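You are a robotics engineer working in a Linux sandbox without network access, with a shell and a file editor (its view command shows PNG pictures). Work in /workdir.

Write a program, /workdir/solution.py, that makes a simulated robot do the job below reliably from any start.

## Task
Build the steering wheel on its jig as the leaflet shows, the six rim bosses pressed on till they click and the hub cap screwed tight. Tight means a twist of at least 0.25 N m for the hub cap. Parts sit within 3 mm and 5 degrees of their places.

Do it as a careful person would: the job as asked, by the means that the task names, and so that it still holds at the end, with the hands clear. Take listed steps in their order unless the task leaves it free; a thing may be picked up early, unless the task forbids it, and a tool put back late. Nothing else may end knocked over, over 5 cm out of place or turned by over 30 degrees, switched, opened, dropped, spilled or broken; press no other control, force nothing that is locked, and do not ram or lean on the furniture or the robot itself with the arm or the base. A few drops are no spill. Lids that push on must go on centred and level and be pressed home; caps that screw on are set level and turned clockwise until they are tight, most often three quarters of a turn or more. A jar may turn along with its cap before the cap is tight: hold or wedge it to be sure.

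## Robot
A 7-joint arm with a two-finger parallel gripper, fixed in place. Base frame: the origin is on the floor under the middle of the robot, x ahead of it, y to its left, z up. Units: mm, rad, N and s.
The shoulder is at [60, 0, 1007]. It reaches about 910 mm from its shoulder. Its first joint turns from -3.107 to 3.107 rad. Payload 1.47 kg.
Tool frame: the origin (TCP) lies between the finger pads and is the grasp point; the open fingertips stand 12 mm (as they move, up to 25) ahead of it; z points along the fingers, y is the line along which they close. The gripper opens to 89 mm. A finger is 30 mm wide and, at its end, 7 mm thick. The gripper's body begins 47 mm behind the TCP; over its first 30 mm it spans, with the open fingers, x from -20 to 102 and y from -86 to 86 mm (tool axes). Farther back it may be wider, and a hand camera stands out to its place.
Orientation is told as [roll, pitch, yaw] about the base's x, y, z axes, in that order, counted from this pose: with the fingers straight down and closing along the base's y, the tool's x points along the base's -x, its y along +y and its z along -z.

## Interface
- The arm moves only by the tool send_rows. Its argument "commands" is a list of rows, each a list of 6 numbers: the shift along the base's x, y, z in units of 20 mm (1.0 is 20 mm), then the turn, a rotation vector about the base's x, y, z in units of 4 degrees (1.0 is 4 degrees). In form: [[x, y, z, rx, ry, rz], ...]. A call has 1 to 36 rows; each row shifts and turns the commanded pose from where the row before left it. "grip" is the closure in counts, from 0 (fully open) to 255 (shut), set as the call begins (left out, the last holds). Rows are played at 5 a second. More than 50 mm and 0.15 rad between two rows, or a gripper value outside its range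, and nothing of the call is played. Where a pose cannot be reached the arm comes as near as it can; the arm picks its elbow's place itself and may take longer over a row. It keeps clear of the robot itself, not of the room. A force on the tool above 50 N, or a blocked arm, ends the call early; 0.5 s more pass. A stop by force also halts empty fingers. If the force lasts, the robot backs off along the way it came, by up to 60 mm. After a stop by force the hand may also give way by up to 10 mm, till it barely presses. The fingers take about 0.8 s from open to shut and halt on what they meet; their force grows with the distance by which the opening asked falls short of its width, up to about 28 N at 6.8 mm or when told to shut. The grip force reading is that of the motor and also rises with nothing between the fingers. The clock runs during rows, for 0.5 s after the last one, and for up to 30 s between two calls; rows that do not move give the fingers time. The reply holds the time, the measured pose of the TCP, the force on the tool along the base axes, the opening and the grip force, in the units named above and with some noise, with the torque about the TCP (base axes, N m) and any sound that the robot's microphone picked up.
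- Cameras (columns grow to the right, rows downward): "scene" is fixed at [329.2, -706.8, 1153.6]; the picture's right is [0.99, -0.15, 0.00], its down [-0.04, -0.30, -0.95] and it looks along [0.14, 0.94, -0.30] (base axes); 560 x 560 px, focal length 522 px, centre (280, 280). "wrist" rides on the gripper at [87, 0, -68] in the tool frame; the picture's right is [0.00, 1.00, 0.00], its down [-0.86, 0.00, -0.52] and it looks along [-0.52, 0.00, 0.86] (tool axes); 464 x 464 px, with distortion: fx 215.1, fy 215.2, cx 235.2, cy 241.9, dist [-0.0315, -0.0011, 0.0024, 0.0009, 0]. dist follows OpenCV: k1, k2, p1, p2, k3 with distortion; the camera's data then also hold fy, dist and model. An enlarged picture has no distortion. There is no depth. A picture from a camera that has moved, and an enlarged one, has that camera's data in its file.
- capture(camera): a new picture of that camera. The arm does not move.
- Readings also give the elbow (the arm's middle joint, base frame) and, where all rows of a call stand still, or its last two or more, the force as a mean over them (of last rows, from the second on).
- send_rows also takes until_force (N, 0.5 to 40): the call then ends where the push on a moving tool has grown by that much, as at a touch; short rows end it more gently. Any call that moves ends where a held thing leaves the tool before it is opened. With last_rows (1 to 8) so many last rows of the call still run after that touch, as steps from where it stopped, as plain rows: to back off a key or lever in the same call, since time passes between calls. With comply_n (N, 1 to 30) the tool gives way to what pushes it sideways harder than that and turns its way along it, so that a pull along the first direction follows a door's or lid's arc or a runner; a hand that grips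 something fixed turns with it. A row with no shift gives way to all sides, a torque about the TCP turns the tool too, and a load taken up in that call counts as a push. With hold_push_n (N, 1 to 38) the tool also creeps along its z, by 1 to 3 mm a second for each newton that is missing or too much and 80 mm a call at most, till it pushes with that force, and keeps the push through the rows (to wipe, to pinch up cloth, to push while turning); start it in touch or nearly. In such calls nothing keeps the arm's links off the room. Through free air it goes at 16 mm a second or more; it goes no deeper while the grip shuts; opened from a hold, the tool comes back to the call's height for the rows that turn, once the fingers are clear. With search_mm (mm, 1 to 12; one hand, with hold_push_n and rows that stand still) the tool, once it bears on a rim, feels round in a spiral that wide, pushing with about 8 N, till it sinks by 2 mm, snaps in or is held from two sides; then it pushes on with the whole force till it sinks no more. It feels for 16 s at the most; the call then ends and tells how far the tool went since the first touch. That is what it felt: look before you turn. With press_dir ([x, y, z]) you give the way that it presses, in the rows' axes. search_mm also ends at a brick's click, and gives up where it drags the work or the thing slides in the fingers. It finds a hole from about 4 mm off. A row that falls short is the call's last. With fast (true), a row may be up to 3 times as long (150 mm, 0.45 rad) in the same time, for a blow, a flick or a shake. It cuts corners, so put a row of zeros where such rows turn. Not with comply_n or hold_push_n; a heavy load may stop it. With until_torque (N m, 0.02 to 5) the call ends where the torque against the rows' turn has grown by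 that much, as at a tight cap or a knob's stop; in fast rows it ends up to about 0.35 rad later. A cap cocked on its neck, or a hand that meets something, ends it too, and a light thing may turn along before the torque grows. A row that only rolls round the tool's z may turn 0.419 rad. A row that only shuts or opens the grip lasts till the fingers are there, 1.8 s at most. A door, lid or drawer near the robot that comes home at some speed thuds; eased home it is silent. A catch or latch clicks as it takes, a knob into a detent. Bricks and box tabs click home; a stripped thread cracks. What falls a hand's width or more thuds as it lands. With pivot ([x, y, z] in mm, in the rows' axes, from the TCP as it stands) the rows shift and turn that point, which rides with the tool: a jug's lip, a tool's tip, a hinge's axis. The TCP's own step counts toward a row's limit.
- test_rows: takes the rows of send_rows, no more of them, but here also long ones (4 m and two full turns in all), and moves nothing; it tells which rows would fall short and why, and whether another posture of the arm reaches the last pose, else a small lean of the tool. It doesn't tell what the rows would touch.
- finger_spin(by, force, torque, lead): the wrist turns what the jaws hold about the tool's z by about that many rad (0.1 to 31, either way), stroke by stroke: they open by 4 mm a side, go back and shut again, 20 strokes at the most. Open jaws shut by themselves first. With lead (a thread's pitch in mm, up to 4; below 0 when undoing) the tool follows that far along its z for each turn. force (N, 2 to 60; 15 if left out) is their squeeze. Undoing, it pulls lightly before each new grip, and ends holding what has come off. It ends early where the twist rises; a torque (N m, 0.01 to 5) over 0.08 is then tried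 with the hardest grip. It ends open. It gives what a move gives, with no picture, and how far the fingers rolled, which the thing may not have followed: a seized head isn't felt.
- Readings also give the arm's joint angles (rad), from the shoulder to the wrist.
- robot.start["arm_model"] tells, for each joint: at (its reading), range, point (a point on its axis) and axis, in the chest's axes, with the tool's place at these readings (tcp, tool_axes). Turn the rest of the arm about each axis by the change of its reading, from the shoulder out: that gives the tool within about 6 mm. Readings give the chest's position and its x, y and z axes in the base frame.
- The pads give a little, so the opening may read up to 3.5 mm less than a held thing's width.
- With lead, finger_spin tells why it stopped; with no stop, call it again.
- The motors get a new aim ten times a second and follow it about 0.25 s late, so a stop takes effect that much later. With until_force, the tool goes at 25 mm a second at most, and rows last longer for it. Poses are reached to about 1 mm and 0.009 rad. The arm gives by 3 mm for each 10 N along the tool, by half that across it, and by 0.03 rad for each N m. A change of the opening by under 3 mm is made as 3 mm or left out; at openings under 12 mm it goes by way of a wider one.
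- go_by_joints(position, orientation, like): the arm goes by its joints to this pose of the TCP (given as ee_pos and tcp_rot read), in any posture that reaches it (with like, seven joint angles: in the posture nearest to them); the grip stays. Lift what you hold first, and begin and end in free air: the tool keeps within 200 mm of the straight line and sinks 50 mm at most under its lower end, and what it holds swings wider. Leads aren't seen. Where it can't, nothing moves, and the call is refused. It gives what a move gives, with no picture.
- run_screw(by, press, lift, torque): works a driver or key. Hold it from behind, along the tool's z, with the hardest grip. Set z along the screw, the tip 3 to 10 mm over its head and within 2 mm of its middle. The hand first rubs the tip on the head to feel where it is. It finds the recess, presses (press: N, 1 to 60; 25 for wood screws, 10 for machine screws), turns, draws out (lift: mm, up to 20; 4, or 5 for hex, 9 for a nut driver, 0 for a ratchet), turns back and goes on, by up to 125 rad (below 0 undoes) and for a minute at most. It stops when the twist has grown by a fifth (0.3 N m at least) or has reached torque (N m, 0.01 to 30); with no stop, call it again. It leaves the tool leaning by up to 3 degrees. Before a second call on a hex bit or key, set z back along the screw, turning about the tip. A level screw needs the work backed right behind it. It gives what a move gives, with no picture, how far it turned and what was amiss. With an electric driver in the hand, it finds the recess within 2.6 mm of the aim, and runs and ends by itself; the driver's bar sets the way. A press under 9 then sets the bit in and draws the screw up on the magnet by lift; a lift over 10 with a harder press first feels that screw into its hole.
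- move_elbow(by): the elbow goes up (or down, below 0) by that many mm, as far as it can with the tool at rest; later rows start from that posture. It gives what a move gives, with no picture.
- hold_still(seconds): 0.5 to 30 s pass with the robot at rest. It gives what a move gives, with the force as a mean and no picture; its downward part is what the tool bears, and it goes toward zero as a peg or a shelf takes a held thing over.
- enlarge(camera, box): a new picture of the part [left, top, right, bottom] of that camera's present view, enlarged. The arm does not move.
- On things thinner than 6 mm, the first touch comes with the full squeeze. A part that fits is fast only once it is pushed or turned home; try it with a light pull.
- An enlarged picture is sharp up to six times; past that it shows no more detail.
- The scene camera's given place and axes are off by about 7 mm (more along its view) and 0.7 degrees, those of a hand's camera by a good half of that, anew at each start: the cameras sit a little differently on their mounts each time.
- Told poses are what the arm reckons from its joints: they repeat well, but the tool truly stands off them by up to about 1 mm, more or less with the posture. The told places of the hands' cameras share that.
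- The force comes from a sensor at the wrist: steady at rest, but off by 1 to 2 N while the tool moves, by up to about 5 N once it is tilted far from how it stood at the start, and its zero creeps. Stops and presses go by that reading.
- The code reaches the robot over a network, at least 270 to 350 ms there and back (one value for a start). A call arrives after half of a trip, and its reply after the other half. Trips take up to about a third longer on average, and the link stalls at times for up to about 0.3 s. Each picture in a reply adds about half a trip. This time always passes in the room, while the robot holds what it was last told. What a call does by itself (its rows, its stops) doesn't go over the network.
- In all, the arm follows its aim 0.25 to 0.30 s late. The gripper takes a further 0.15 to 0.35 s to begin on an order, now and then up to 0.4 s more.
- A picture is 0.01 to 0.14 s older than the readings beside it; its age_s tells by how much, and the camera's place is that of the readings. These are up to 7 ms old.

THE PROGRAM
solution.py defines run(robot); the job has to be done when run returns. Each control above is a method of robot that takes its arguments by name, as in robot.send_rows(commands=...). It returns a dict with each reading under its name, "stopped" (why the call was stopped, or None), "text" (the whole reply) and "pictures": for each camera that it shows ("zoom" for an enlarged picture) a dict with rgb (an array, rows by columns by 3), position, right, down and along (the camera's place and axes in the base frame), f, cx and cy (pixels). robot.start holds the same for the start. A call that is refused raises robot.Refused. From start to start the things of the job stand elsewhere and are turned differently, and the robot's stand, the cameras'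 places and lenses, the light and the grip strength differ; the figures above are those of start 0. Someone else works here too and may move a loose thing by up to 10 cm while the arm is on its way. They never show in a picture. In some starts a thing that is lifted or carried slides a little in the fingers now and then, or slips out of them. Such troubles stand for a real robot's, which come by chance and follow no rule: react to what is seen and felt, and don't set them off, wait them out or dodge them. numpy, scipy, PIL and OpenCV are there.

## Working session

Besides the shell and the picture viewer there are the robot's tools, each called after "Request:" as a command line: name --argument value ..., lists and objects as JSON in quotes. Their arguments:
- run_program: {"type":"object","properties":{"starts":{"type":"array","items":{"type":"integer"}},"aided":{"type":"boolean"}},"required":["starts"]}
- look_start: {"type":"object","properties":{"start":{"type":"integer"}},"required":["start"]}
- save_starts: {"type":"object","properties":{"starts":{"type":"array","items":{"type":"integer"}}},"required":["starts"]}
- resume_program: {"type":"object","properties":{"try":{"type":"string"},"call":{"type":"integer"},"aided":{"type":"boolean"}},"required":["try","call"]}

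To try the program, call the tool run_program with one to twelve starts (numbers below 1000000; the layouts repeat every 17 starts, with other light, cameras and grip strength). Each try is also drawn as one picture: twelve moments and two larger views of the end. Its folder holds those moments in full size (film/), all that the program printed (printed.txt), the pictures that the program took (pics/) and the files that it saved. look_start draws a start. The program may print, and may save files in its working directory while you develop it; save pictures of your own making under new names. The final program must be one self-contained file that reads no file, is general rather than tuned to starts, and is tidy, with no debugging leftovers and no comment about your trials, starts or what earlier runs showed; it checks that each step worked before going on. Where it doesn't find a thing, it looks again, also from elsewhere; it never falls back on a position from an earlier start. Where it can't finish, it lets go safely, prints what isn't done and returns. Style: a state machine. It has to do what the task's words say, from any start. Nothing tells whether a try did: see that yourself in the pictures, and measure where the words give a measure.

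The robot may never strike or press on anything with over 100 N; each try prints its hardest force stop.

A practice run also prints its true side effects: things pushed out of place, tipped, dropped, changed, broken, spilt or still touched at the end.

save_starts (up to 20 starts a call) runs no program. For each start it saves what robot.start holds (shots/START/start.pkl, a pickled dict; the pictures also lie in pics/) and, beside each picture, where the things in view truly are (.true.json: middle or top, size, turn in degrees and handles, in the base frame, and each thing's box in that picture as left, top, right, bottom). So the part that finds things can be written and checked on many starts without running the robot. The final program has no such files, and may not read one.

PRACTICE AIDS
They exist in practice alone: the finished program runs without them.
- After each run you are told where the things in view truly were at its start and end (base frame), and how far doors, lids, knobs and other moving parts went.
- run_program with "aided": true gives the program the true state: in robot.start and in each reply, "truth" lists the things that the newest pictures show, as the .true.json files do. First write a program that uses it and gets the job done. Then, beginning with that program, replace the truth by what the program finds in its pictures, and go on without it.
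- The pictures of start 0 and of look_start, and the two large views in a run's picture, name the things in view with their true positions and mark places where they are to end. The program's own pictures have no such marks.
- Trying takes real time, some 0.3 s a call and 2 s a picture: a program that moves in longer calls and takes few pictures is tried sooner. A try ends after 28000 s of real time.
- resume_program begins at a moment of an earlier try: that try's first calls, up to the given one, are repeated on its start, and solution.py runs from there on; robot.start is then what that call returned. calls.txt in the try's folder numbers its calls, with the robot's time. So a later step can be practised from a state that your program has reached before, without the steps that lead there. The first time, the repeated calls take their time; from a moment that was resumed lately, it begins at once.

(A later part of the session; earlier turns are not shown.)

Request:
run_program --starts '[1,2,3,4,5,6,7,8]'

```text
start 1: the program ran to its end; ended at 913 s after 599 calls; force stops 0; side effects: wheel felloe is still touched; picture: runs/017_start1/film.png
truly, at the start (base frame, mm): wheel spoke middle [345.0, 309.0, 753.0], turned -178.0 degrees; wheel spoke middle [369.0, 403.0, 753.0], turned -169.0 degrees; wheel spoke middle [370.0, 574.0, 753.0], turned -59.0 degrees; wheel spoke middle [690.0, 367.0, 753.0], turned -77.0 degrees; wheel spoke middle [298.0, 184.0, 753.0], turned 55.0 degrees; wheel spoke middle [512.0, 591.0, 753.0], turned -97.0 degrees; rim segment middle [405.0, -506.0, 750.0], turned 167.0 degrees; rim segment middle [318.0, -309.0, 750.0], turned 2.0 degrees; rim segment middle [456.0, -276.0, 750.0], turned 128.0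 degrees; rim segment middle [472.0, -173.0, 750.0], turned -97.0 degrees; rim segment middle [317.0, -184.0, 750.0], turned 102.0 degrees; rim segment middle [664.0, -267.0, 750.0], turned -113.0 degrees; rim boss middle [499.0, -373.0, 746.0], turned 163.0 degrees; rim boss middle [325.0, -83.0, 746.0], turned 55.0 degrees; rim boss middle [564.0, -244.0, 746.0], turned 164.0 degrees; rim boss middle [371.0, -331.0, 746.0], turned 81.0 degrees
truly, at the end (base frame, mm): wheel spoke middle [357.0, 98.0, 771.0], turned 150.0 degrees; wheel spoke middle [357.0, 2.0, 771.0], turned -150.0 degrees; wheel spoke middle [522.0, 2.0, 771.0], turned -30.0 degrees; wheel spoke middle [440.0, 146.0, 771.0], turned 90.0 degrees; wheel spoke middle [523.0, 98.0, 771.0], turned 30.0 degrees; wheel spoke middle [440.0, -46.0, 771.0], turned -90.0 degrees; rim segment middle [491.0, -40.0, 768.0], turned -61.0 degrees; rim segment middle [388.0, 140.0, 768.0], turned 120.0 degrees; rim segment middle [490.0, 140.0, 787.0], turned 60.0 degrees; rim segment middle [388.0, -40.0, 768.0], turned -120.0 degrees; rim segment middle [493.0, 140.0, 768.0], turned 60.0 degrees; rim segment middle [664.0, -267.0, 750.0], turned -113.0 degrees; rim boss middle [499.0, -373.0, 746.0], turned 163.0 degrees; rim boss middle [325.0, -83.0, 746.0], turned 55.0 degrees; rim boss middle [564.0, -244.0, 746.0], turned 164.0 degrees; rim boss middle [371.0, -331.0, 746.0], turned 81.0 degrees
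3 n244 try0/1 d[ 0.03 -0.04 -0.01] r[ 0.23  0.06 -0.05] at[438.54  48.87 799.61] h61 up1.000
   fit317 wheel sup 0.65 n731 d[ 1.8 -0.4  0. ] r[-0.   0.   0.1] at[441.35  49.18 740.37] h31 up1.000
   #585 t897 send_ 4 {} p[492.3 143.6 806.2] F[-2.8 -0.5  8. ] Mz-0.02 op29.0 q7 0.824 
INSERT: a move fell short: None
== recover real 1299 
   #586 t898 send_ 2 {} p[490.8 143.5 824.3] F[-0.1  0.5 -1. ] Mz-0.02 op29.0 q7 0.826 
RECOVER: a move fell short: None
== recover real 1302 
   #587 t899 send_ 1 {} p[490.9 143.8 828.6] F[-0.2  0.4 -1. ] Mz-0.02 op29.0 q7 0.826 
== carry real 1304 
   fit318 segment sup 0.95 n244 try0/1 d[-0.06  0.04 -0.03] r[-0.07  0.42  0.07] at[440.13  48.94 800.74] h61 up1.000
   #589 t901 send_ 3 {} p[489.5 143.4 828.7] F[-0.2  0.4 -1.1] Mz-0.02 op29.0 q7 0.824 
== insert real 1308 seat 0 twist -0.85
   fit319 segment sup 0.94 n244 try0/1 d[ 0.03 -0.01 -0.05] r[ 0.06  0.04 -0.  ] at[437.5   49.49 799.99] h61 up1.000
   fit320 wheel sup 0.78 n759 d[ 1.98 -0.54 -0.  ] r[-0.   -0.    0.05] at[441.45  49.08 740.37] h31 up1.000
   #591 t904 send_ 4 {} p[492.6 142.7 806.1] F[-3.8 -0.7  8.8] Mz-0.05 op29.0 q7 0.819 
INSERT: a move fell short: None
== recover real 1314 
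   #592 t905 send_ 2 {} p[491.8 142.4 824.2] F[-0.3  0.6 -1.1] Mz-0.03 op29.0 q7 0.819 
RECOVER: a move fell short: None
== recover real 1316 
   #593 t906 send_ 1 {} p[491.7 142.5 828.3] F[-0.2  0.3 -1. ] Mz-0.03 op29.0 q7 0.82 
== carry real 1318 
   fit321 segment sup 0.97 n244 try0/1 d[-0.03 -0.01 -0.08] r[-0.02  0.44  0.07] at[439.9   48.52 799.75] h61 up1.000
   #595 t908 send_ 3 {} p[490.2 144.  829. ] F[-0.1  0.4 -1. ] Mz-0.02 op29.0 q7 0.815 
== insert real 1321 seat 0 twist -0.84
   fit322 segment sup 0.94 n243 try0/1 d[-0.06 -0.01  0.05] r[-0.01 -0.03 -0.01] at[439.11  49.62 800.61] h61 up1.000
   fit323 wheel sup 0.75 n762 d[ 1.93 -0.39 -0.  ] r[-0.    0.    0.05] at[441.4   49.23 740.37] h31 up1.000
   #597 t910 send_ 4 {} p[492.  143.5 805.8] F[-3.4 -0.5  8.3] Mz0.0 op29.0 q7 0.81 
   fit324 segment sup 0.93 n244 try0/1 d[ 0.13 -0.02 -0.28] r[-0.03  0.21  0.01] at[441.41  48.94 777.72] h61 up1.000
   fit325 wheel sup 0.32 n506 d[0.78 0.58 0.  ] r[0.   0.   0.06] at[440.26  50.19 740.37] h31 up1.000
   #599 t912 send_ 2 {} p[491.9 143.5 805.8] F[-0.6 -1.  10.4] Mz0.04 op29.0 q7 0.812 
INSERT: a move fell short: None
== give_up real 1331 
spoke: done
rim segment: NOT DONE, 3 of 6 not fitted
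rim boss: NOT DONE, 6 of 6 not fitted
hub cap: NOT DONE, 1 of 1 not fitted

start 2: the program ran to its end; ended at 1003 s after 552 calls; force stops 0; side effects: none; picture: runs/017_start2/film.png
truly, at the start (base frame, mm): wheel spoke middle [581.0, 521.0, 753.0], turned 18.0 degrees; wheel spoke middle [360.0, 355.0, 753.0], turned -167.0 degrees; wheel spoke middle [341.0, 529.0, 753.0], turned 124.0 degrees; wheel spoke middle [562.0, 220.0, 753.0], turned -154.0 degrees; wheel spoke middle [545.0, 325.0, 753.0], turned 178.0 degrees; wheel spoke middle [624.0, 427.0, 753.0], turned 178.0 degrees; rim segment middle [340.0, -177.0, 750.0], turned -174.0 degrees; rim segment middle [326.0, -509.0, 750.0], turned 17.0 degrees; rim segment middle [621.0, -139.0, 750.0], turned 112.0 degrees; rim segment middle [614.0, -229.0, 750.0], turned -98.0 degrees; rim segment middle [675.0, -445.0, 750.0], turned 164.0 degrees; rim segment middle [465.0, -419.0, 750.0], turned -153.0 degrees; rim boss middle [336.0, -294.0, 746.0], turned 29.0 degrees; rim boss middle [284.0, -205.0, 746.0], turned 11.0 degrees; rim boss middle [637.0, -350.0, 746.0], turned -33.0 degrees; rim boss middle [462.0, -279.0, 746.0], turned -108.0 degrees
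truly, at the end (base frame, mm): wheel spoke middle [440.0, -95.0, 771.0], turned -90.0 degrees; wheel spoke middle [358.0, -48.0, 771.0], turned -150.0 degrees; wheel spoke middle [522.0, 48.0, 771.0], turned 30.0 degrees; wheel spoke middle [358.0, 48.0, 771.0], turned 150.0 degrees; wheel spoke middle [523.0, -48.0, 771.0], turned -30.0 degrees; wheel spoke middle [440.0, 95.0, 771.0], turned 90.0 degrees; rim segment middle [337.0, 0.0, 768.0], turned -180.0 degrees; rim segment middle [389.0, 89.0, 768.0], turned 120.0 degrees; rim segment middle [491.0, 89.0, 768.0], turned 60.0 degrees; rim segment middle [388.0, -90.0, 768.0], turned -120.0 degrees; rim segment middle [544.0, 0.0, 768.0], turned 1.0 degrees; rim segment middle [492.0, -90.0, 768.0], turned -60.0 degrees; rim boss middle [440.0, 108.0, 784.0], turned 90.0 degrees; rim boss middle [347.0, 54.0, 784.0], turned 68.0 degrees; rim boss middle [533.0, 54.0, 784.0], turned -1.0 degrees; rim boss middle [346.0, -54.0, 784.0], turned -87.0 degrees
.93  0.02  0.44] r[-0.38  0.28 -0.32] at[441.14  -1.47 800.45] h-60 up1.000
   fit271 wheel sup 0.69 n792 d[-0.21 -0.38 -0.  ] r[-0.   -0.    0.11] at[441.1   -1.01 740.77] h-30 up1.000
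   #536 t866 send_ 2 {} p[441.9  -2.  830.6] F[-0.4  0.6 -2.2] Mz0.0 op31.2 q7 -0.016 
   fit272 cap sup 0.85 n293 try0/5 d[ 0.04 -0.   -0.18] r[ 0.14  0.12 -0.02] at[441.59  -2.53 795.25] h-60 up1.000
   fit273 wheel sup 0.67 n726 d[-0.22 -0.33  0.  ] r[-0.   -0.    0.09] at[441.09  -0.95 740.77] h-30 up1.000
   #538 t868 send_ 2 {} p[441.9  -1.9 830.7] F[-0.6  0.7 -2.3] Mz0.01 op31.2 q7 -0.014 
   fit274 cap sup 0.85 n295 try0/5 d[ 0.    0.01 -0.01] r[ 0.04  0.01 -0.03] at[441.6   -2.53 795.37] h-60 up1.000
   fit275 wheel sup 0.70 n726 d[-0.28 -0.38  0.  ] r[-0.   -0.    0.09] at[441.03  -1.   740.77] h-30 up1.000
   #540 t870 send_ 2 {} p[442.3  -1.  832.1] F[-0.9  0.5 -2.4] Mz0.01 op31.2 q7 -0.012 
   fit276 cap sup 0.84 n294 try0/5 d[ 0.01  0.01 -0.07] r[0.06 0.06 0.03] at[441.94  -1.52 796.43] h-60 up1.000
   fit277 wheel sup 0.67 n734 d[-0.37 -0.24 -0.  ] r[-0.   -0.    0.08] at[440.94  -0.86 740.77] h-30 up1.000
   #542 t872 send_ 2 {} p[440.8  -1.5 831.1] F[-0.4  0.5 -2.2] Mz0.0 op31.2 q7 -0.014 
   #543 t875 send_ 9 {'until_force': 10} p[440.5  -0.1 821.4] F[-2.4  2.6 -1.3] Mz0.04 op31.2 q7 -0.009 stopped in row 9: TOUCH
gap 0.08755385465099152
== tighten real 1468 
   #544 t944 finge 0 {'by': 31.0, 'force': 28, 'torque': 0.4, 'lead': 1.75} p[440.4   0.2 816.9] F[-0.6  0.2  0.4] Mz0.01 op48.1 q7 2.63 fingers rolled: 18.326 | strokes: 7
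   #545 t993 finge 0 {'by': 31.0, 'force': 28, 'torque': 0.4, 'lead': 1.75} p[440.4   0.1 815.2] F[-0.5  0.2  0.3] Mz0.01 op48.1 q7 -0.836 fingers rolled: 6.72 | strokes: 5 | stopped: the twist at the wrist rose to the torque asked for
   #546 t994 send_ 1 {'grip': 126} p[440.4   0.1 815.2] F[-0.6  0.3  0.2] Mz0.02 op44.8 q7 -0.836 
   #547 t996 send_ 3 {} p[436.4   0.3 885.3] F[-0.7  0.3  0.1] Mz0.01 op44.8 q7 -0.836 
   #548 t998 send_ 7 {} p[436.9   0.3 885.7] F[-0.8  0.   0.3] Mz0.02 op44.8 q7 -0.017 
== check real 1653 
   #549 t1000 send_ 1 {'grip': 1} p[436.8   0.3 885.6] F[-0.7  0.1  0.3] Mz0.01 op88.3 q7 -0.019 
   fit278 cap sup 0.91 n389 try1/2 d[-0.89 -0.12 -1.4 ] r[-0.13  0.29 -8.96] at[440.34  -0.77 777.37] h-69 up1.000
== choose real 1655 
== inspect real 1655 
   #551 t1003 send_ 5 {'grip': 1} p[460.2  -0.8 961.2] F[-0.6  0.6  0.2] Mz-0.02 op88.3 q7 -0.028 
spoke: done
rim segment: done
rim boss: done
hub cap: done

start 3: the program ran to its end; ended at 1008 s after 545 calls; force stops 0; side effects: none; picture: runs/017_start3/film.png
truly, at the start (base frame, mm): wheel spoke middle [128.0, 438.0, 753.0], turned -137.0 degrees; wheel spoke middle [61.0, 536.0, 753.0], turned -110.0 degrees; wheel spoke middle [-9.0, 624.0, 753.0], turned 36.0 degrees; wheel spoke middle [239.0, 427.0, 753.0], turned 32.0 degrees; wheel spoke middle [298.0, 640.0, 753.0], turned -136.0 degrees; wheel spoke middle [198.0, 763.0, 753.0], turned 160.0 degrees; rim segment middle [387.0, 110.0, 750.0], turned 0.0 degrees; rim segment middle [510.0, 72.0, 750.0], turned 110.0 degrees; rim segment middle [556.0, -16.0, 750.0], turned -30.0 degrees; rim segment middle [619.0, 353.0, 750.0], turned 147.0 degrees; rim segment middle [769.0, -76.0, 750.0],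 turned -34.0 degrees; rim segment middle [719.0, 135.0, 750.0], turned -34.0 degrees; rim boss middle [596.0, -95.0, 746.0], turned 21.0 degrees; rim boss middle [833.0, 272.0, 746.0], turned -61.0 degrees; rim boss middle [667.0, 185.0, 746.0], turned 17.0 degrees; rim boss middle [749.0, 45.0, 746.0], turned 36.0 degrees
truly, at the end (base frame, mm): wheel spoke middle [315.0, 378.0, 771.0], turned 135.0 degrees; wheel spoke middle [289.0, 286.0, 771.0], turned -165.0 degrees; wheel spoke middle [406.0, 403.0, 771.0], turned 75.0 degrees; wheel spoke middle [474.0, 336.0, 771.0], turned 15.0 degrees; wheel spoke middle [357.0, 219.0, 771.0], turned -105.0 degrees; wheel spoke middle [449.0, 243.0, 771.0], turned -45.0 degrees; rim segment middle [308.0, 238.0, 768.0], turned -135.0 degrees; rim segment middle [282.0, 337.0, 768.0], turned 164.0 degrees; rim segment middle [482.0, 284.0, 768.0], turned -15.0 degrees; rim segment middle [355.0, 411.0, 768.0], turned 105.0 degrees; rim segment middle [455.0, 384.0, 768.0], turned 46.0 degrees; rim segment middle [408.0, 211.0, 768.0], turned -75.0 degrees; rim boss middle [277.0, 283.0, 784.0], turned 80.0 degrees; rim boss middle [486.0, 339.0, 784.0], turned -34.0 degrees; rim boss middle [409.0, 415.0, 784.0], turned 47.0 degrees; rim boss middle [354.0, 206.0, 784.0], turned 64.0 degrees
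8 309.3 830.5] F[-0.2  0.5 -2.2] Mz-0.01 op31.2 q7 0.024 
== carry real 1426 
   fit249 cap sup 0.85 n293 try0/5 d[0.04 0.01 0.07] r[ 0.03 -0.07  0.25] at[381.78 309.72 800.67] h-0 up1.000
   #529 t872 send_ 3 {} p[380.8 310.4 829.6] F[-0.5  0.5 -2.2] Mz0.01 op31.2 q7 0.028 
== insert real 1430 seat 0 twist 0.04
   fit250 cap sup 0.83 n294 try0/5 d[-0.06 -0.12 -0.03] r[-0.17  0.05  0.01] at[380.87 310.26 799.96] h0 up1.000
   fit251 wheel sup 0.77 n708 d[ 0.29  0.08 -0.  ] r[0.   0.   0.06] at[381.8  310.78 740.27] h76 up1.000
   #531 t874 send_ 2 {} p[381.2 309.4 825.2] F[-0.3  0.5 -2.5] Mz0.0 op31.2 q7 0.03 
   fit252 cap sup 0.83 n294 try0/5 d[-0.04  0.09  0.2 ] r[ 0.17 -0.19  0.23] at[381.25 309.48 795.35] h0 up1.000
   fit253 wheel sup 0.74 n678 d[ 0.22  0.15 -0.  ] r[0.   0.   0.05] at[381.74 310.85 740.27] h76 up1.000
   #533 t876 send_ 2 {} p[381.3 310.3 825.3] F[-0.5  0.4 -2.1] Mz-0.01 op31.2 q7 0.024 
   fit254 cap sup 0.83 n294 try0/5 d[-0.07 -0.11  0.04] r[-0.09 -0.02 -0.  ] at[380.71 310.48 795.25] h1 up1.000
   fit255 wheel sup 0.76 n665 d[-0.03  0.22 -0.  ] r[0.   0.   0.07] at[381.49 310.92 740.27] h76 up1.000
   #535 t879 send_ 2 {} p[381.3 310.2 825.3] F[-0.4  0.4 -2.1] Mz-0.01 op31.2 q7 0.024 
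   #536 t881 send_ 9 {'until_force': 10} p[381.4 310.4 815.7] F[-1.9  1.5  3.1] Mz-0.05 op31.2 q7 0.035 
gap 0.35595824751055716
== tighten real 1447 
   #537 t949 finge 0 {'by': 31.0, 'force': 28, 'torque': 0.4, 'lead': 1.75} p[382.  311.3 811.1] F[-0.7  0.6  0.5] Mz-0.01 op48.0 q7 2.789 fingers rolled: 18.5 | strokes: 7
   #538 t998 finge 0 {'by': 31.0, 'force': 28, 'torque': 0.4, 'lead': 1.75} p[381.6 311.9 809.9] F[0.  0.9 0.6] Mz-0.01 op48.0 q7 -0.768 fingers rolled: 6.737 | strokes: 5 | stopped: the twist at the wrist rose to the torque asked for
   #539 t999 send_ 1 {'grip': 126} p[381.6 311.9 809.9] F[-0.1  0.9  0.4] Mz-0.01 op44.8 q7 -0.768 
   #540 t1001 send_ 3 {} p[379.9 310.3 879.8] F[-0.3  0.9  0.6] Mz-0.01 op44.8 q7 -0.866 
   #541 t1003 send_ 7 {} p[381.2 310.7 880.1] F[0.3 1.1 0.4] Mz-0.02 op44.8 q7 0.019 
== check real 1641 
   #542 t1005 send_ 1 {'grip': 1} p[380.4 311.2 880.4] F[-0.1  1.1  0.4] Mz-0.01 op88.5 q7 0.019 
   fit256 cap sup 0.87 n393 try3/5 d[-0.29 -0.18 -1.04] r[-0.22  0.43 35.36] at[381.15 310.45 777.23] h36 up1.000
== choose real 1643 
== inspect real 1643 
   #544 t1008 send_ 5 {'grip': 1} p[347.1 278.  960.3] F[-0.7  0.9  0.2] Mz-0.06 op88.5 q7 -0.209 
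spoke: done
rim segment: done
rim boss: done
hub cap: done

start 4: the program ran to its end; ended at 920 s after 626 calls; force stops 0; side effects: wheel felloe is still touched; picture: runs/017_start4/film.png
truly, at the start (base frame, mm): wheel spoke middle [356.0, 347.0, 753.0], turned -156.0 degrees; wheel spoke middle [373.0, 498.0, 753.0], turned 172.0 degrees; wheel spoke middle [370.0, 624.0, 753.0], turned 162.0 degrees; wheel spoke middle [573.0, 407.0, 753.0], turned -173.0 degrees; wheel spoke middle [612.0, 492.0, 753.0], turned 180.0 degrees; wheel spoke middle [537.0, 636.0, 753.0], turned 49.0 degrees; rim segment middle [331.0, -396.0, 750.0], turned -16.0 degrees; rim segment middle [479.0, -193.0, 750.0], turned -71.0 degrees; rim segment middle [616.0, -150.0, 750.0], turned 131.0 degrees; rim segment middle [465.0, -56.0, 750.0], turned -55.0 degrees; rim segment middle [632.0, 50.0, 750.0], turned -159.0 degrees; rim segment middle [565.0, -300.0, 750.0], turned 83.0 degrees; rim boss middle [418.0, -300.0, 746.0], turned 7.0 degrees; rim boss middle [324.0, -270.0, 746.0], turned -5.0 degrees; rim boss middle [319.0, 12.0, 746.0], turned 103.0 degrees; rim boss middle [364.0, -45.0, 746.0], turned 40.0 degrees
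truly, at the end (base frame, mm): wheel spoke middle [358.0, 103.0, 771.0], turned -150.0 degrees; wheel spoke middle [523.0, 103.0, 771.0], turned -30.0 degrees; wheel spoke middle [523.0, 198.0, 771.0], turned 30.0 degrees; wheel spoke middle [358.0, 198.0, 771.0], turned 150.0 degrees; wheel spoke middle [440.0, 55.0, 771.0], turned -90.0 degrees; wheel spoke middle [440.0, 246.0, 771.0], turned 90.0 degrees; rim segment middle [493.0, 240.0, 805.0], turned 60.0 degrees; rim segment middle [493.0, 61.0, 768.0], turned -60.0 degrees; rim segment middle [493.0, 240.0, 768.0], turned 60.0 degrees; rim segment middle [389.0, 62.0, 768.0], turned -120.0 degrees; rim segment middle [632.0, 50.0, 750.0], turned -159.0 degrees; rim segment middle [389.0, 240.0, 768.0], turned 120.0 degrees; rim boss middle [418.0, -300.0, 746.0], turned 7.0 degrees; rim boss middle [324.0, -270.0, 746.0], turned -5.0 degrees; rim boss middle [319.0, 12.0, 746.0], turned 103.0 degrees; rim boss middle [364.0, -45.0, 746.0], turned 40.0 degrees
3 
   fit345 segment sup 0.96 n228 try0/1 d[-0.92 -0.    1.34] r[ 0.42 -0.89 -0.43] at[451.57 271.34 768.22] h92 up1.000
   #609 t891 send_ 1 {} p[450.7 377.3 797.6] F[-0.2 -0.1 -0.3] Mz-0.01 op29.2 q7 0.654 
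   #610 t896 send_ 21 {'until_force': 6} p[450.9 378.2 771. ] F[-1.6 -0.4  5.5] Mz-0.04 op29.2 q7 0.641 
   #611 t898 send_ 1 {'grip': 131} p[450.8 378.3 771. ] F[-0.1 -0.1 -0.2] Mz-0.01 op43.7 q7 0.642 
   #612 t900 send_ 3 {} p[450.1 377.1 837.8] F[ 0.   0.2 -0.5] Mz-0.02 op43.7 q7 0.679 
   #613 t902 send_ 1 {'grip': 1} p[450.4 377.2 837.7] F[-0.3  0.  -0.2] Mz-0.01 op88.0 q7 0.679 
   fit346 segment sup 0.93 n335 try0/1 d[ 1.07  1.   -0.  ] r[ 0.  -0.   0.1] at[452.56 271.78 740.47] h91 up1.000
== choose real 1296 
== look real 1296 rim segment at [450.37 375.23 750.47] r541 fetch False lean 0 twist -0.75 open 45 site [107.25   0.     4.  ]
   #615 t904 send_ 3 {'grip': 1} p[450.  378.7 839. ] F[-0.2  0.3 -0.4] Mz0.0 op88.0 q7 0.653 
   fit347 segment sup 0.93 n333 try0/1 d[ 0.1  -0.17 -0.  ] r[ 0.   -0.    0.05] at[452.74 271.61 740.47] h91 up1.000
== grip real 1298 
   #617 t906 send_ 3 {'grip': 126} p[450.5 378.8 799.5] F[-0.1  0.  -0.1] Mz-0.01 op45.1 q7 0.637 
   fit348 segment sup 0.96 n324 try0/1 d[-0.14  0.12 -0.  ] r[ 0.   -0.   -0.01] at[452.58 271.73 740.47] h91 up1.000
   #619 t909 send_ 8 {'until_force': 6} p[450.5 378.8 768.9] F[-0.5  0.5  0. ] Mz-0.01 op45.1 q7 0.623 
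   #620 t911 send_ 1 {'grip': 254} p[450.4 378.8 769.2] F[-0.4  0.3 -0.2] Mz-0.01 op29.2 q7 0.623 
   #621 t913 send_ 4 {} p[450.2 378.9 800.7] F[-0.5 -0.2 -0.7] Mz-0.02 op29.2 q7 0.641 
== carry real 1308 
   fit349 segment sup 0.96 n227 try0/1 d[-0.71  0.03  0.42] r[ 0.07  0.22 -1.76] at[455.91 272.29 771.58] h93 up1.000
   #623 t916 send_ 7 {} p[494.2 243.8 829. ] F[-0.4  0.1 -0.4] Mz-0.02 op29.2 q7 0.916 
== insert real 1314 seat 5 twist -1.04
   fit350 segment sup 0.97 n226 try0/1 d[-0.11  0.06  0.15] r[-0.22 -0.1  -0.03] at[442.89 150.61 800.18] h61 up1.000
   fit351 wheel sup 0.79 n716 d[ 1.49 -0.67 -0.  ] r[ 0. -0.  0.] at[443.16 150.34 740.47] h91 up1.000
   #625 t918 send_ 4 {} p[497.7 244.  806.6] F[-2.9 -1.3  7.7] Mz-0.02 op29.2 q7 0.88 
INSERT: a move fell short: None
== recover real 1318 
   #626 t920 send_ 2 {} p[496.1 243.7 824.9] F[-0.3  0.  -0.5] Mz-0.01 op29.2 q7 0.901 
RECOVER: a move fell short: None
== give_up real 1321 
spoke: done
rim segment: NOT DONE, 3 of 6 not fitted
rim boss: NOT DONE, 6 of 6 not fitted
hub cap: NOT DONE, 1 of 1 not fitted

start 5: the program ran to its end; ended at 1001 s after 574 calls; force stops 0; side effects: none; picture: runs/017_start5/film.png
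truly, at the start (base frame, mm): wheel spoke middle [186.0, 414.0, 753.0], turned -12.0 degrees; wheel spoke middle [44.0, 516.0, 753.0], turned -131.0 degrees; wheel spoke middle [-66.0, 641.0, 753.0], turned -100.0 degrees; wheel spoke middle [309.0, 605.0, 753.0], turned 40.0 degrees; wheel spoke middle [224.0, 630.0, 753.0], turned -137.0 degrees; wheel spoke middle [128.0, 725.0, 753.0], turned 105.0 degrees; rim segment middle [383.0, 80.0, 750.0], turned 17.0 degrees; rim segment middle [527.0, 9.0, 750.0], turned 83.0 degrees; rim segment middle [798.0, -11.0, 750.0], turned -157.0 degrees; rim segment middle [785.0, 273.0, 750.0], turned -37.0 degrees; rim segment middle [616.0, 356.0, 750.0], turned 34.0 degrees; rim segment middle [486.0, 153.0, 750.0], turned -111.0 degrees; rim boss middle [656.0, 144.0, 746.0], turned -99.0 degrees; rim boss middle [664.0, -10.0, 746.0], turned -30.0 degrees; rim boss middle [830.0, 144.0, 746.0], turned 158.0 degrees; rim boss middle [529.0, 210.0, 746.0], turned 124.0 degrees
truly, at the end (base frame, mm): wheel spoke middle [315.0, 378.0, 771.0], turned 135.0 degrees; wheel spoke middle [450.0, 243.0, 771.0], turned -45.0 degrees; wheel spoke middle [290.0, 286.0, 771.0], turned -165.0 degrees; wheel spoke middle [473.0, 335.0, 771.0], turned 15.0 degrees; wheel spoke middle [357.0, 219.0, 771.0], turned -105.0 degrees; wheel spoke middle [407.0, 403.0, 771.0], turned 75.0 degrees; rim segment middle [355.0, 411.0, 768.0], turned 105.0 degrees; rim segment middle [282.0, 338.0, 768.0], turned 165.0 degrees; rim segment middle [309.0, 238.0, 768.0], turned -135.0 degrees; rim segment middle [455.0, 384.0, 768.0], turned 44.0 degrees; rim segment middle [482.0, 284.0, 768.0], turned -14.0 degrees; rim segment middle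 [408.0, 210.0, 768.0], turned -75.0 degrees; rim boss middle [306.0, 387.0, 784.0], turned -53.0 degrees; rim boss middle [278.0, 283.0, 784.0], turned 28.0 degrees; rim boss middle [353.0, 206.0, 784.0], turned 174.0 degrees; rim boss middle [459.0, 234.0, 784.0], turned 129.0 degrees
0.  ] r[-0.    0.    0.05] at[132.13 382.97 740.17] h105 up1.000
   #556 t860 send_ 8 {'until_force': 6} p[133.1 383.3 770.7] F[-0.1  0.1  0.1] Mz-0.01 op47.2 q7 -0.325 
   #557 t862 send_ 1 {'grip': 254} p[133.  383.2 770.7] F[-0.5 -0.2  1. ] Mz-0.03 op31.2 q7 -0.325 
   #558 t864 send_ 4 {} p[132.6 383.5 802.7] F[ 0.   0.2 -2.8] Mz0.0 op31.2 q7 -0.417 
== carry real 1444 
   fit263 cap sup 0.89 n284 try0/5 d[ 0.58  0.43 -0.12] r[ 0.09 -0.74  0.83] at[132.41 382.81 771.82] h104 up1.000
   #560 t867 send_ 10 {} p[381.9 310.2 831. ] F[-0.1  0.2 -2.6] Mz-0.01 op31.2 q7 0.021 
== insert real 1450 seat 0 twist 0.02
   fit264 cap sup 0.88 n288 try0/5 d[-0.46  0.09  0.38] r[-0.18 -0.14  0.11] at[381.85 309.5  799.41] h44 up1.000
   fit265 wheel sup 0.81 n669 d[ 0.35 -0.27 -0.  ] r[ 0.   -0.   -0.08] at[382.09 310.52 740.17] h-166 up1.000
   #562 t869 send_ 2 {} p[382.1 310.5 826.1] F[ 0.   0.2 -2.4] Mz0.0 op31.2 q7 0.023 
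   fit266 cap sup 0.90 n288 try0/5 d[-0.09  0.03  0.05] r[ 0.13  0.02 -0.01] at[381.78 309.68 795.23] h44 up1.000
   fit267 wheel sup 0.91 n619 d[ 0.21 -0.4  -0.  ] r[ 0.   -0.   -0.05] at[381.95 310.39 740.17] h-166 up1.000
   #564 t871 send_ 2 {} p[382.1 310.5 826.1] F[ 0.   0.3 -2.4] Mz0.0 op31.2 q7 0.023 
   #565 t873 send_ 9 {'until_force': 10} p[381.5 311.  815.6] F[-2.2  1.7  2. ] Mz-0.01 op31.2 q7 0.031 
gap -0.41561178576273505
== tighten real 1462 
   #566 t942 finge 0 {'by': 31.0, 'force': 28, 'torque': 0.4, 'lead': 1.75} p[381.3 310.9 810.6] F[0.1 0.3 0.3] Mz0.0 op48.0 q7 2.805 fingers rolled: 18.5 | strokes: 7
   #567 t992 finge 0 {'by': 31.0, 'force': 28, 'torque': 0.4, 'lead': 1.75} p[381.4 311.  809.3] F[-0.2  0.   0.4] Mz-0.01 op48.0 q7 -0.731 fingers rolled: 6.562 | strokes: 5 | stopped: the twist at the wrist rose to the torque asked for
   #568 t993 send_ 1 {'grip': 126} p[381.4 311.  809.3] F[-0.3  0.2  0.1] Mz-0.01 op44.8 q7 -0.731 
   #569 t994 send_ 3 {} p[380.1 309.4 879.6] F[-0.4  0.1  0.1] Mz-0.01 op44.8 q7 -0.827 
   #570 t996 send_ 6 {} p[380.  309.8 879.2] F[0.1 0.3 0.3] Mz0.0 op44.8 q7 0.019 
== check real 1651 
   #571 t998 send_ 1 {'grip': 1} p[379.9 309.6 879.2] F[0.1 0.2 0.2] Mz-0.01 op88.0 q7 0.017 
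   fit268 cap sup 0.93 n390 try1/2 d[-0.21 -0.52 -1.32] r[-0.73  0.35 -9.8 ] at[381.44 310.11 776.85] h34 up1.000
== choose real 1653 
== inspect real 1653 
   #573 t1000 send_ 5 {'grip': 1} p[347.8 278.2 959.6] F[-0.8 -0.2  0.1] Mz-0.03 op88.0 q7 -0.201 
spoke: done
rim segment: done
rim boss: done
hub cap: done

start 6: the program ran to its end; ended at 1024 s after 592 calls; force stops 0; side effects: none; picture: runs/017_start6/film.png
truly, at the start (base frame, mm): wheel spoke middle [359.0, 253.0, 753.0], turned -179.0 degrees; wheel spoke middle [459.0, 530.0, 753.0], turned 4.0 degrees; wheel spoke middle [347.0, 393.0, 753.0], turned 58.0 degrees; wheel spoke middle [621.0, 247.0, 753.0], turned 172.0 degrees; wheel spoke middle [346.0, 181.0, 753.0], turned -176.0 degrees; wheel spoke middle [603.0, 400.0, 753.0], turned -39.0 degrees; rim segment middle [361.0, -194.0, 750.0], turned -128.0 degrees; rim segment middle [351.0, -335.0, 750.0], turned 150.0 degrees; rim segment middle [552.0, -520.0, 750.0], turned -29.0 degrees; rim segment middle [490.0, -210.0, 750.0], turned 78.0 degrees; rim segment middle [636.0, -18.0, 750.0], turned -5.0 degrees; rim segment middle [559.0, -377.0, 750.0], turned -98.0 degrees; rim boss middle [445.0, -391.0, 746.0], turned 80.0 degrees; rim boss middle [477.0, -306.0, 746.0], turned 153.0 degrees; rim boss middle [645.0, -225.0, 746.0], turned 31.0 degrees; rim boss middle [699.0, -516.0, 746.0], turned 0.0 degrees
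truly, at the end (base frame, mm): wheel spoke middle [440.0, -96.0, 771.0], turned -90.0 degrees; wheel spoke middle [522.0, -48.0, 771.0], turned -30.0 degrees; wheel spoke middle [523.0, 47.0, 771.0], turned 30.0 degrees; wheel spoke middle [357.0, -48.0, 771.0], turned -150.0 degrees; wheel spoke middle [358.0, 47.0, 771.0], turned 150.0 degrees; wheel spoke middle [440.0, 95.0, 771.0], turned 90.0 degrees; rim segment middle [388.0, -90.0, 768.0], turned -120.0 degrees; rim segment middle [336.0, 0.0, 768.0], turned 180.0 degrees; rim segment middle [543.0, 0.0, 768.0], turned -1.0 degrees; rim segment middle [388.0, 89.0, 768.0], turned 120.0 degrees; rim segment middle [492.0, 89.0, 768.0], turned 60.0 degrees; rim segment middle [492.0, -90.0, 768.0], turned -59.0 degrees; rim boss middle [440.0, 108.0, 784.0], turned 140.0 degrees; rim boss middle [346.0, -54.0, 784.0], turned 174.0 degrees; rim boss middle [346.0, 54.0, 784.0], turned 97.0 degrees; rim boss middle [533.0, -54.0, 784.0], turned 36.0 degrees
z-0.01 op31.3 q7 -0.005 
== insert real 1469 seat 0 twist 0.01
   fit285 cap sup 0.84 n289 try4/5 d[-1.07 -0.36 -0.03] r[-0.17  0.67 14.18] at[438.03  -1.91 800.03] h-14 up1.000
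INSERT: the hub cap has slid in the hand
== recover real 1470 
   #576 t888 send_ 1 {} p[438.5  -1.2 830.3] F[ 0.  0. -3.] Mz-0.01 op31.3 q7 -0.007 
== carry real 1472 
   fit286 cap sup 0.83 n289 try0/5 d[-0.11  0.11  0.19] r[ 0.09 -0.1  -0.07] at[437.99  -2.   799.74] h-14 up1.000
   #578 t890 send_ 3 {} p[440.6  -0.7 830.6] F[-0.1 -0.3 -3. ] Mz-0.02 op31.3 q7 0.0 
== insert real 1476 seat 0 twist -0.01
   fit287 cap sup 0.85 n289 try0/5 d[-0.08  0.03  0.17] r[-0.05 -0.13 -0.19] at[439.78  -1.22 799.82] h-15 up1.000
   fit288 wheel sup 0.81 n849 d[-0.08 -0.26  0.  ] r[-0.    0.    0.01] at[439.28  -0.57 739.77] h30 up1.000
   #580 t892 send_ 2 {} p[439.9  -0.7 825.3] F[-0.1 -0.5 -3.1] Mz0.0 op31.3 q7 0.009 
   fit289 cap sup 0.83 n289 try0/5 d[-0.02 -0.    0.01] r[ 0.06 -0.04 -0.02] at[439.24  -1.08 794.73] h-15 up1.000
   fit290 wheel sup 0.81 n792 d[-0.18 -0.11  0.  ] r[-0.    0.    0.02] at[439.18  -0.42 739.77] h30 up1.000
   #582 t894 send_ 2 {} p[439.9  -0.7 825.3] F[ 0.2 -0.1 -3.1] Mz-0.01 op31.3 q7 0.009 
   #583 t898 send_ 9 {'until_force': 10} p[439.3   0.5 815.6] F[ 0.7  3.2 -2.8] Mz-0.01 op31.3 q7 0.009 stopped in row 9: TOUCH
gap 0.2353582084251684
== tighten real 1489 
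   #584 t966 finge 0 {'by': 31.0, 'force': 28, 'torque': 0.4, 'lead': 1.75} p[439.4   0.5 809.9] F[ 0.4 -0.4  0. ] Mz0.0 op47.9 q7 2.628 fingers rolled: 18.326 | strokes: 7
   #585 t1014 finge 0 {'by': 31.0, 'force': 28, 'torque': 0.4, 'lead': 1.75} p[440.1   0.8 809. ] F[0.4 0.1 0. ] Mz-0.01 op47.9 q7 -0.813 fingers rolled: 6.737 | strokes: 5 | stopped: the twist at the wrist rose to the torque asked for
   #586 t1016 send_ 1 {'grip': 126} p[440.1   0.8 809. ] F[ 0.5 -0.2  0. ] Mz0.0 op44.9 q7 -0.813 
   #587 t1018 send_ 3 {} p[440.6   0.8 879.2] F[ 0.2 -0.5 -0.1] Mz-0.01 op44.9 q7 -0.813 
   #588 t1020 send_ 6 {} p[440.9   0.9 879. ] F[ 0.4 -0.2 -0.3] Mz0.0 op44.9 q7 -0.01 
== check real 1677 
   #589 t1021 send_ 1 {'grip': 1} p[440.8   0.9 879.1] F[ 0.2 -0.2  0.1] Mz-0.01 op88.1 q7 -0.012 
   fit291 cap sup 0.96 n393 try0/1 d[-0.61  0.19 -1.31] r[-0.17  0.83  1.21] at[438.57  -0.16 776.46] h-14 up1.000
== choose real 1679 
== inspect real 1679 
   #591 t1024 send_ 5 {'grip': 1} p[459.7  -0.4 959.7] F[ 0.1 -0.5 -0.2] Mz0.0 op88.4 q7 -0.023 
spoke: done
rim segment: done
rim boss: done
hub cap: done

start 7: the program ran to its end; ended at 846 s after 587 calls; force stops 0; side effects: wheel felloe is still touched; picture: runs/017_start7/film.png
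truly, at the start (base frame, mm): wheel spoke middle [601.0, 35.0, 753.0], turned -21.0 degrees; wheel spoke middle [376.0, 133.0, 753.0], turned 166.0 degrees; wheel spoke middle [410.0, 279.0, 753.0], turned -142.0 degrees; wheel spoke middle [576.0, 153.0, 753.0], turned -176.0 degrees; wheel spoke middle [619.0, 260.0, 753.0], turned -3.0 degrees; wheel spoke middle [476.0, 438.0, 753.0], turned 90.0 degrees; rim segment middle [333.0, -666.0, 750.0], turned 152.0 degrees; rim segment middle [303.0, -238.0, 750.0], turned -140.0 degrees; rim segment middle [356.0, -464.0, 750.0], turned -114.0 degrees; rim segment middle [345.0, -338.0, 750.0], turned -108.0 degrees; rim segment middle [753.0, -385.0, 750.0], turned 166.0 degrees; rim segment middle [651.0, -305.0, 750.0], turned -180.0 degrees; rim boss middle [471.0, -324.0, 746.0], turned 18.0 degrees; rim boss middle [562.0, -528.0, 746.0], turned -10.0 degrees; rim boss middle [493.0, -624.0, 746.0], turned 156.0 degrees; rim boss middle [533.0, -351.0, 746.0], turned -86.0 degrees
truly, at the end (base frame, mm): wheel spoke middle [523.0, -148.0, 771.0], turned -30.0 degrees; wheel spoke middle [440.0, -5.0, 771.0], turned 90.0 degrees; wheel spoke middle [358.0, -53.0, 771.0], turned 150.0 degrees; wheel spoke middle [358.0, -147.0, 771.0], turned -150.0 degrees; wheel spoke middle [523.0, -52.0, 771.0], turned 30.0 degrees; wheel spoke middle [440.0, -195.0, 771.0], turned -90.0 degrees; rim segment middle [333.0, -666.0, 750.0], turned 152.0 degrees; rim segment middle [389.0, -189.0, 768.0], turned -120.0 degrees; rim segment middle [493.0, -10.0, 787.0], turned 60.0 degrees; rim segment middle [493.0, -189.0, 768.0], turned -60.0 degrees; rim segment middle [753.0, -385.0, 750.0], turned 166.0 degrees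; rim segment middle [493.0, -10.0, 768.0], turned 60.0 degrees; rim boss middle [471.0, -324.0, 746.0], turned 18.0 degrees; rim boss middle [562.0, -528.0, 746.0], turned -10.0 degrees; rim boss middle [493.0, -624.0, 746.0], turned 156.0 degrees; rim boss middle [533.0, -351.0, 746.0], turned -86.0 degrees
8.99  18.84 740.07] h91 up1.000
== grip real 1219 
   #571 t826 send_ 3 {'grip': 126} p[367.6 126.  799.1] F[-0.5 -0.3  0.6] Mz0.01 op44.9 q7 0.668 
   fit355 segment sup 0.96 n318 try0/1 d[ 0.24 -0.03 -0.  ] r[ 0.   -0.    0.03] at[369.28  18.81 740.07] h91 up1.000
   #573 t829 send_ 8 {'until_force': 6} p[367.1 126.8 768.1] F[-1.   0.5  0.3] Mz0.0 op44.9 q7 0.4 
   #574 t830 send_ 1 {'grip': 254} p[367.5 126.4 768.3] F[-0.6 -0.3  0.8] Mz0.0 op29.3 q7 0.4 
   #575 t832 send_ 4 {} p[367.2 125.9 801.1] F[-0.6 -0.2  0.4] Mz0.0 op29.3 q7 0.696 
== carry real 1228 
   fit356 segment sup 0.96 n225 try1/2 d[-1.54 -0.81  0.56] r[-0.24  0.1  -0.64] at[369.56  18.7  772.84] h91 up1.000
   #577 t835 send_ 7 {} p[494.   -7.3 827.6] F[-0.9  0.   0.4] Mz0.01 op29.3 q7 0.773 
== insert real 1233 seat 0 twist -0.51
   fit357 segment sup 0.98 n227 try0/1 d[-0.02 -0.09  0.05] r[ 0.44  0.03 -0.03] at[ 441.72 -100.46  798.65] h61 up1.000
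   fit358 wheel sup 0.83 n677 d[ 0.84 -0.47  0.  ] r[-0.    0.   -0.07] at[ 441.24 -100.29  740.07] h30 up1.000
   #579 t838 send_ 4 {} p[495.5  -7.4 805.6] F[-5.2 -0.7 11.3] Mz-0.01 op29.3 q7 0.857 
   fit359 segment sup 0.98 n225 try0/1 d[-0.04 -0.02 -0.36] r[ 0.28 -0.02 -0.02] at[ 443.39 -100.53  777.27] h61 up1.000
   fit360 wheel sup 0.86 n452 d[ 0.84 -0.33  0.  ] r[-0.    0.   -0.06] at[ 441.26 -100.16  740.07] h30 up1.000
   #581 t839 send_ 2 {} p[495.9  -7.3 805.5] F[-5.7  0.2 16.3] Mz-0.05 op29.3 q7 0.859 
INSERT: a move fell short: None
== recover real 1244 
   #582 t841 send_ 2 {} p[494.5  -8.2 822.5] F[-0.5  0.   0.6] Mz0.01 op29.3 q7 0.806 
RECOVER: a move fell short: None
== recover real 1247 
   #583 t842 send_ 1 {} p[494.3  -8.  827.7] F[-0.6 -0.2  0.3] Mz0.0 op29.3 q7 0.792 
== carry real 1248 
   fit361 segment sup 0.98 n225 try0/1 d[-0.08  0.04  0.07] r[-0.28 -0.09 -0.04] at[ 441.95 -101.06  799.62] h61 up1.000
   #585 t844 send_ 3 {} p[494.8  -6.7 828.6] F[-0.7 -0.1  0.6] Mz0.01 op29.3 q7 0.81 
== insert real 1252 seat 0 twist -0.52
   fit362 segment sup 0.99 n225 try0/1 d[ 0.01 -0.03  0.01] r[ 0.1  -0.    0.01] at[441.51 -99.87 801.13] h60 up1.000
   fit363 wheel sup 0.80 n697 d[ 0.84 -0.44 -0.  ] r[ 0.    0.   -0.04] at[ 441.3  -100.29  740.07] h30 up1.000
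   #587 t846 send_ 4 {} p[496.   -6.7 805.3] F[-4.5  0.3 11.6] Mz0.0 op29.3 q7 0.869 
INSERT: a move fell short: None
== give_up real 1256 
spoke: done
rim segment: NOT DONE, 4 of 6 not fitted
rim boss: NOT DONE, 6 of 6 not fitted
hub cap: NOT DONE, 1 of 1 not fitted

start 8: the program ran to its end; ended at 1016 s after 567 calls; force stops 0; side effects: none; picture: runs/017_start8/film.png
truly, at the start (base frame, mm): wheel spoke middle [168.0, 452.0, 753.0], turned -86.0 degrees; wheel spoke middle [44.0, 533.0, 753.0], turned -132.0 degrees; wheel spoke middle [-95.0, 618.0, 753.0], turned 138.0 degrees; wheel spoke middle [291.0, 653.0, 753.0], turned -141.0 degrees; wheel spoke middle [174.0, 662.0, 753.0], turned -133.0 degrees; wheel spoke middle [104.0, 760.0, 753.0], turned -109.0 degrees; rim segment middle [404.0, 154.0, 750.0], turned -50.0 degrees; rim segment middle [457.0, 77.0, 750.0], turned 105.0 degrees; rim segment middle [825.0, 174.0, 750.0], turned -24.0 degrees; rim segment middle [546.0, 278.0, 750.0], turned -158.0 degrees; rim segment middle [719.0, 300.0, 750.0], turned -12.0 degrees; rim segment middle [546.0, 129.0, 750.0], turned 46.0 degrees; rim boss middle [681.0, -37.0, 746.0], turned -101.0 degrees; rim boss middle [613.0, 186.0, 746.0], turned 90.0 degrees; rim boss middle [700.0, 109.0, 746.0], turned -27.0 degrees; rim boss middle [567.0, 446.0, 746.0], turned -71.0 degrees
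truly, at the end (base frame, mm): wheel spoke middle [322.0, 254.0, 771.0], turned -105.0 degrees; wheel spoke middle [438.0, 371.0, 771.0], turned 15.0 degrees; wheel spoke middle [371.0, 438.0, 771.0], turned 75.0 degrees; wheel spoke middle [279.0, 414.0, 771.0], turned 135.0 degrees; wheel spoke middle [255.0, 322.0, 771.0], turned -165.0 degrees; wheel spoke middle [414.0, 279.0, 771.0], turned -45.0 degrees; rim segment middle [374.0, 246.0, 768.0], turned -75.0 degrees; rim segment middle [247.0, 374.0, 768.0], turned 165.0 degrees; rim segment middle [274.0, 273.0, 768.0], turned -136.0 degrees; rim segment middle [446.0, 319.0, 768.0], turned -15.0 degrees; rim segment middle [419.0, 419.0, 768.0], turned 45.0 degrees; rim segment middle [319.0, 446.0, 768.0], turned 105.0 degrees; rim boss middle [270.0, 423.0, 784.0], turned -38.0 degrees; rim boss middle [374.0, 450.0, 784.0], turned 131.0 degrees; rim boss middle [450.0, 374.0, 784.0], turned 8.0 degrees; rim boss middle [423.0, 270.0, 784.0], turned -23.0 degrees
[ 0.08  0.   -0.09] at[348.44 346.88 799.97] h-15 up1.000
   fit255 wheel sup 0.84 n699 d[-0.01 -0.46 -0.  ] r[-0.   -0.    0.07] at[346.98 345.71 740.17] h-165 up1.000
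   #551 t880 send_ 2 {} p[347.4 345.4 824.2] F[-0.1  0.  -3. ] Mz-0.02 op31.2 q7 0.112 
   fit256 cap sup 0.86 n279 try0/5 d[ 0.05 -0.02 -0.09] r[0.01 0.03 0.05] at[348.68 346.14 795.15] h-15 up1.000
   fit257 wheel sup 0.86 n651 d[ 0.09 -0.1   0.  ] r[-0.   -0.    0.04] at[347.08 346.07 740.17] h-165 up1.000
   #553 t882 send_ 2 {} p[347.  346.5 824.6] F[-0.1  0.  -3.1] Mz-0.02 op31.2 q7 0.113 
   fit258 cap sup 0.83 n279 try0/5 d[ 0.07  0.03 -0.02] r[-0.02 -0.01 -0.04] at[348.43 347.3  795.37] h-15 up1.000
   fit259 wheel sup 0.83 n667 d[-0.08 -0.16  0.  ] r[-0.   -0.    0.11] at[346.91 346.01 740.17] h-165 up1.000
   #555 t885 send_ 2 {} p[347.1 346.4 824.6] F[ 0.  -0.2 -3.1] Mz-0.02 op31.2 q7 0.113 
   fit260 cap sup 0.84 n279 try0/5 d[-0.05 -0.02  0.03] r[-0.02  0.02 -0.05] at[348.39 347.28 795.33] h-15 up1.000
   fit261 wheel sup 0.85 n667 d[-0.08 -0.07 -0.  ] r[ 0.   -0.    0.09] at[346.9  346.1  740.17] h-165 up1.000
   #557 t887 send_ 2 {} p[346.2 345.4 824.9] F[-0.2 -0.1 -3. ] Mz-0.02 op31.2 q7 0.113 
   #558 t890 send_ 9 {'until_force': 10} p[346.1 346.  815.1] F[ 0.1  0.7 -2.6] Mz-0.06 op31.2 q7 0.115 stopped in row 9: TOUCH
gap 0.4247479339350093
== tighten real 1474 
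   #559 t958 finge 0 {'by': 31.0, 'force': 28, 'torque': 0.4, 'lead': 1.75} p[346.3 346.6 810.8] F[ 0.1 -0.1 -0.5] Mz-0.02 op48.1 q7 2.752 fingers rolled: 18.326 | strokes: 7
   #560 t1006 finge 0 {'by': 31.0, 'force': 28, 'torque': 0.4, 'lead': 1.75} p[346.3 346.6 809.8] F[-0.3 -0.2 -0.6] Mz-0.03 op48.1 q7 -0.588 fingers rolled: 6.737 | strokes: 5 | stopped: the twist at the wrist rose to the torque asked for
   #561 t1008 send_ 1 {'grip': 126} p[346.3 346.6 809.8] F[-0.3  0.  -0.7] Mz-0.03 op44.8 q7 -0.588 
   #562 t1009 send_ 3 {} p[344.8 346.4 879.9] F[-0.3 -0.2 -0.7] Mz-0.02 op44.8 q7 -0.684 
   #563 t1011 send_ 6 {} p[345.4 346.6 879.3] F[-0.3 -0.2 -0.7] Mz-0.02 op44.8 q7 0.026 
== check real 1665 
   #564 t1013 send_ 1 {'grip': 1} p[345.3 346.6 879.3] F[ 0.  -0.2 -0.6] Mz-0.03 op88.0 q7 0.024 
   fit262 cap sup 0.90 n399 try1/5 d[-0.35 -0.43 -1.04] r[ -0.93   0.33 -11.36] at[346.54 345.54 777.13] h-27 up1.000
== choose real 1667 
== inspect real 1667 
   #566 t1016 send_ 5 {'grip': 1} p[314.6 308.1 960. ] F[-0.1  0.1 -0.5] Mz-0.03 op88.0 q7 -0.206 
spoke: done
rim segment: done
rim boss: done
hub cap: done
```

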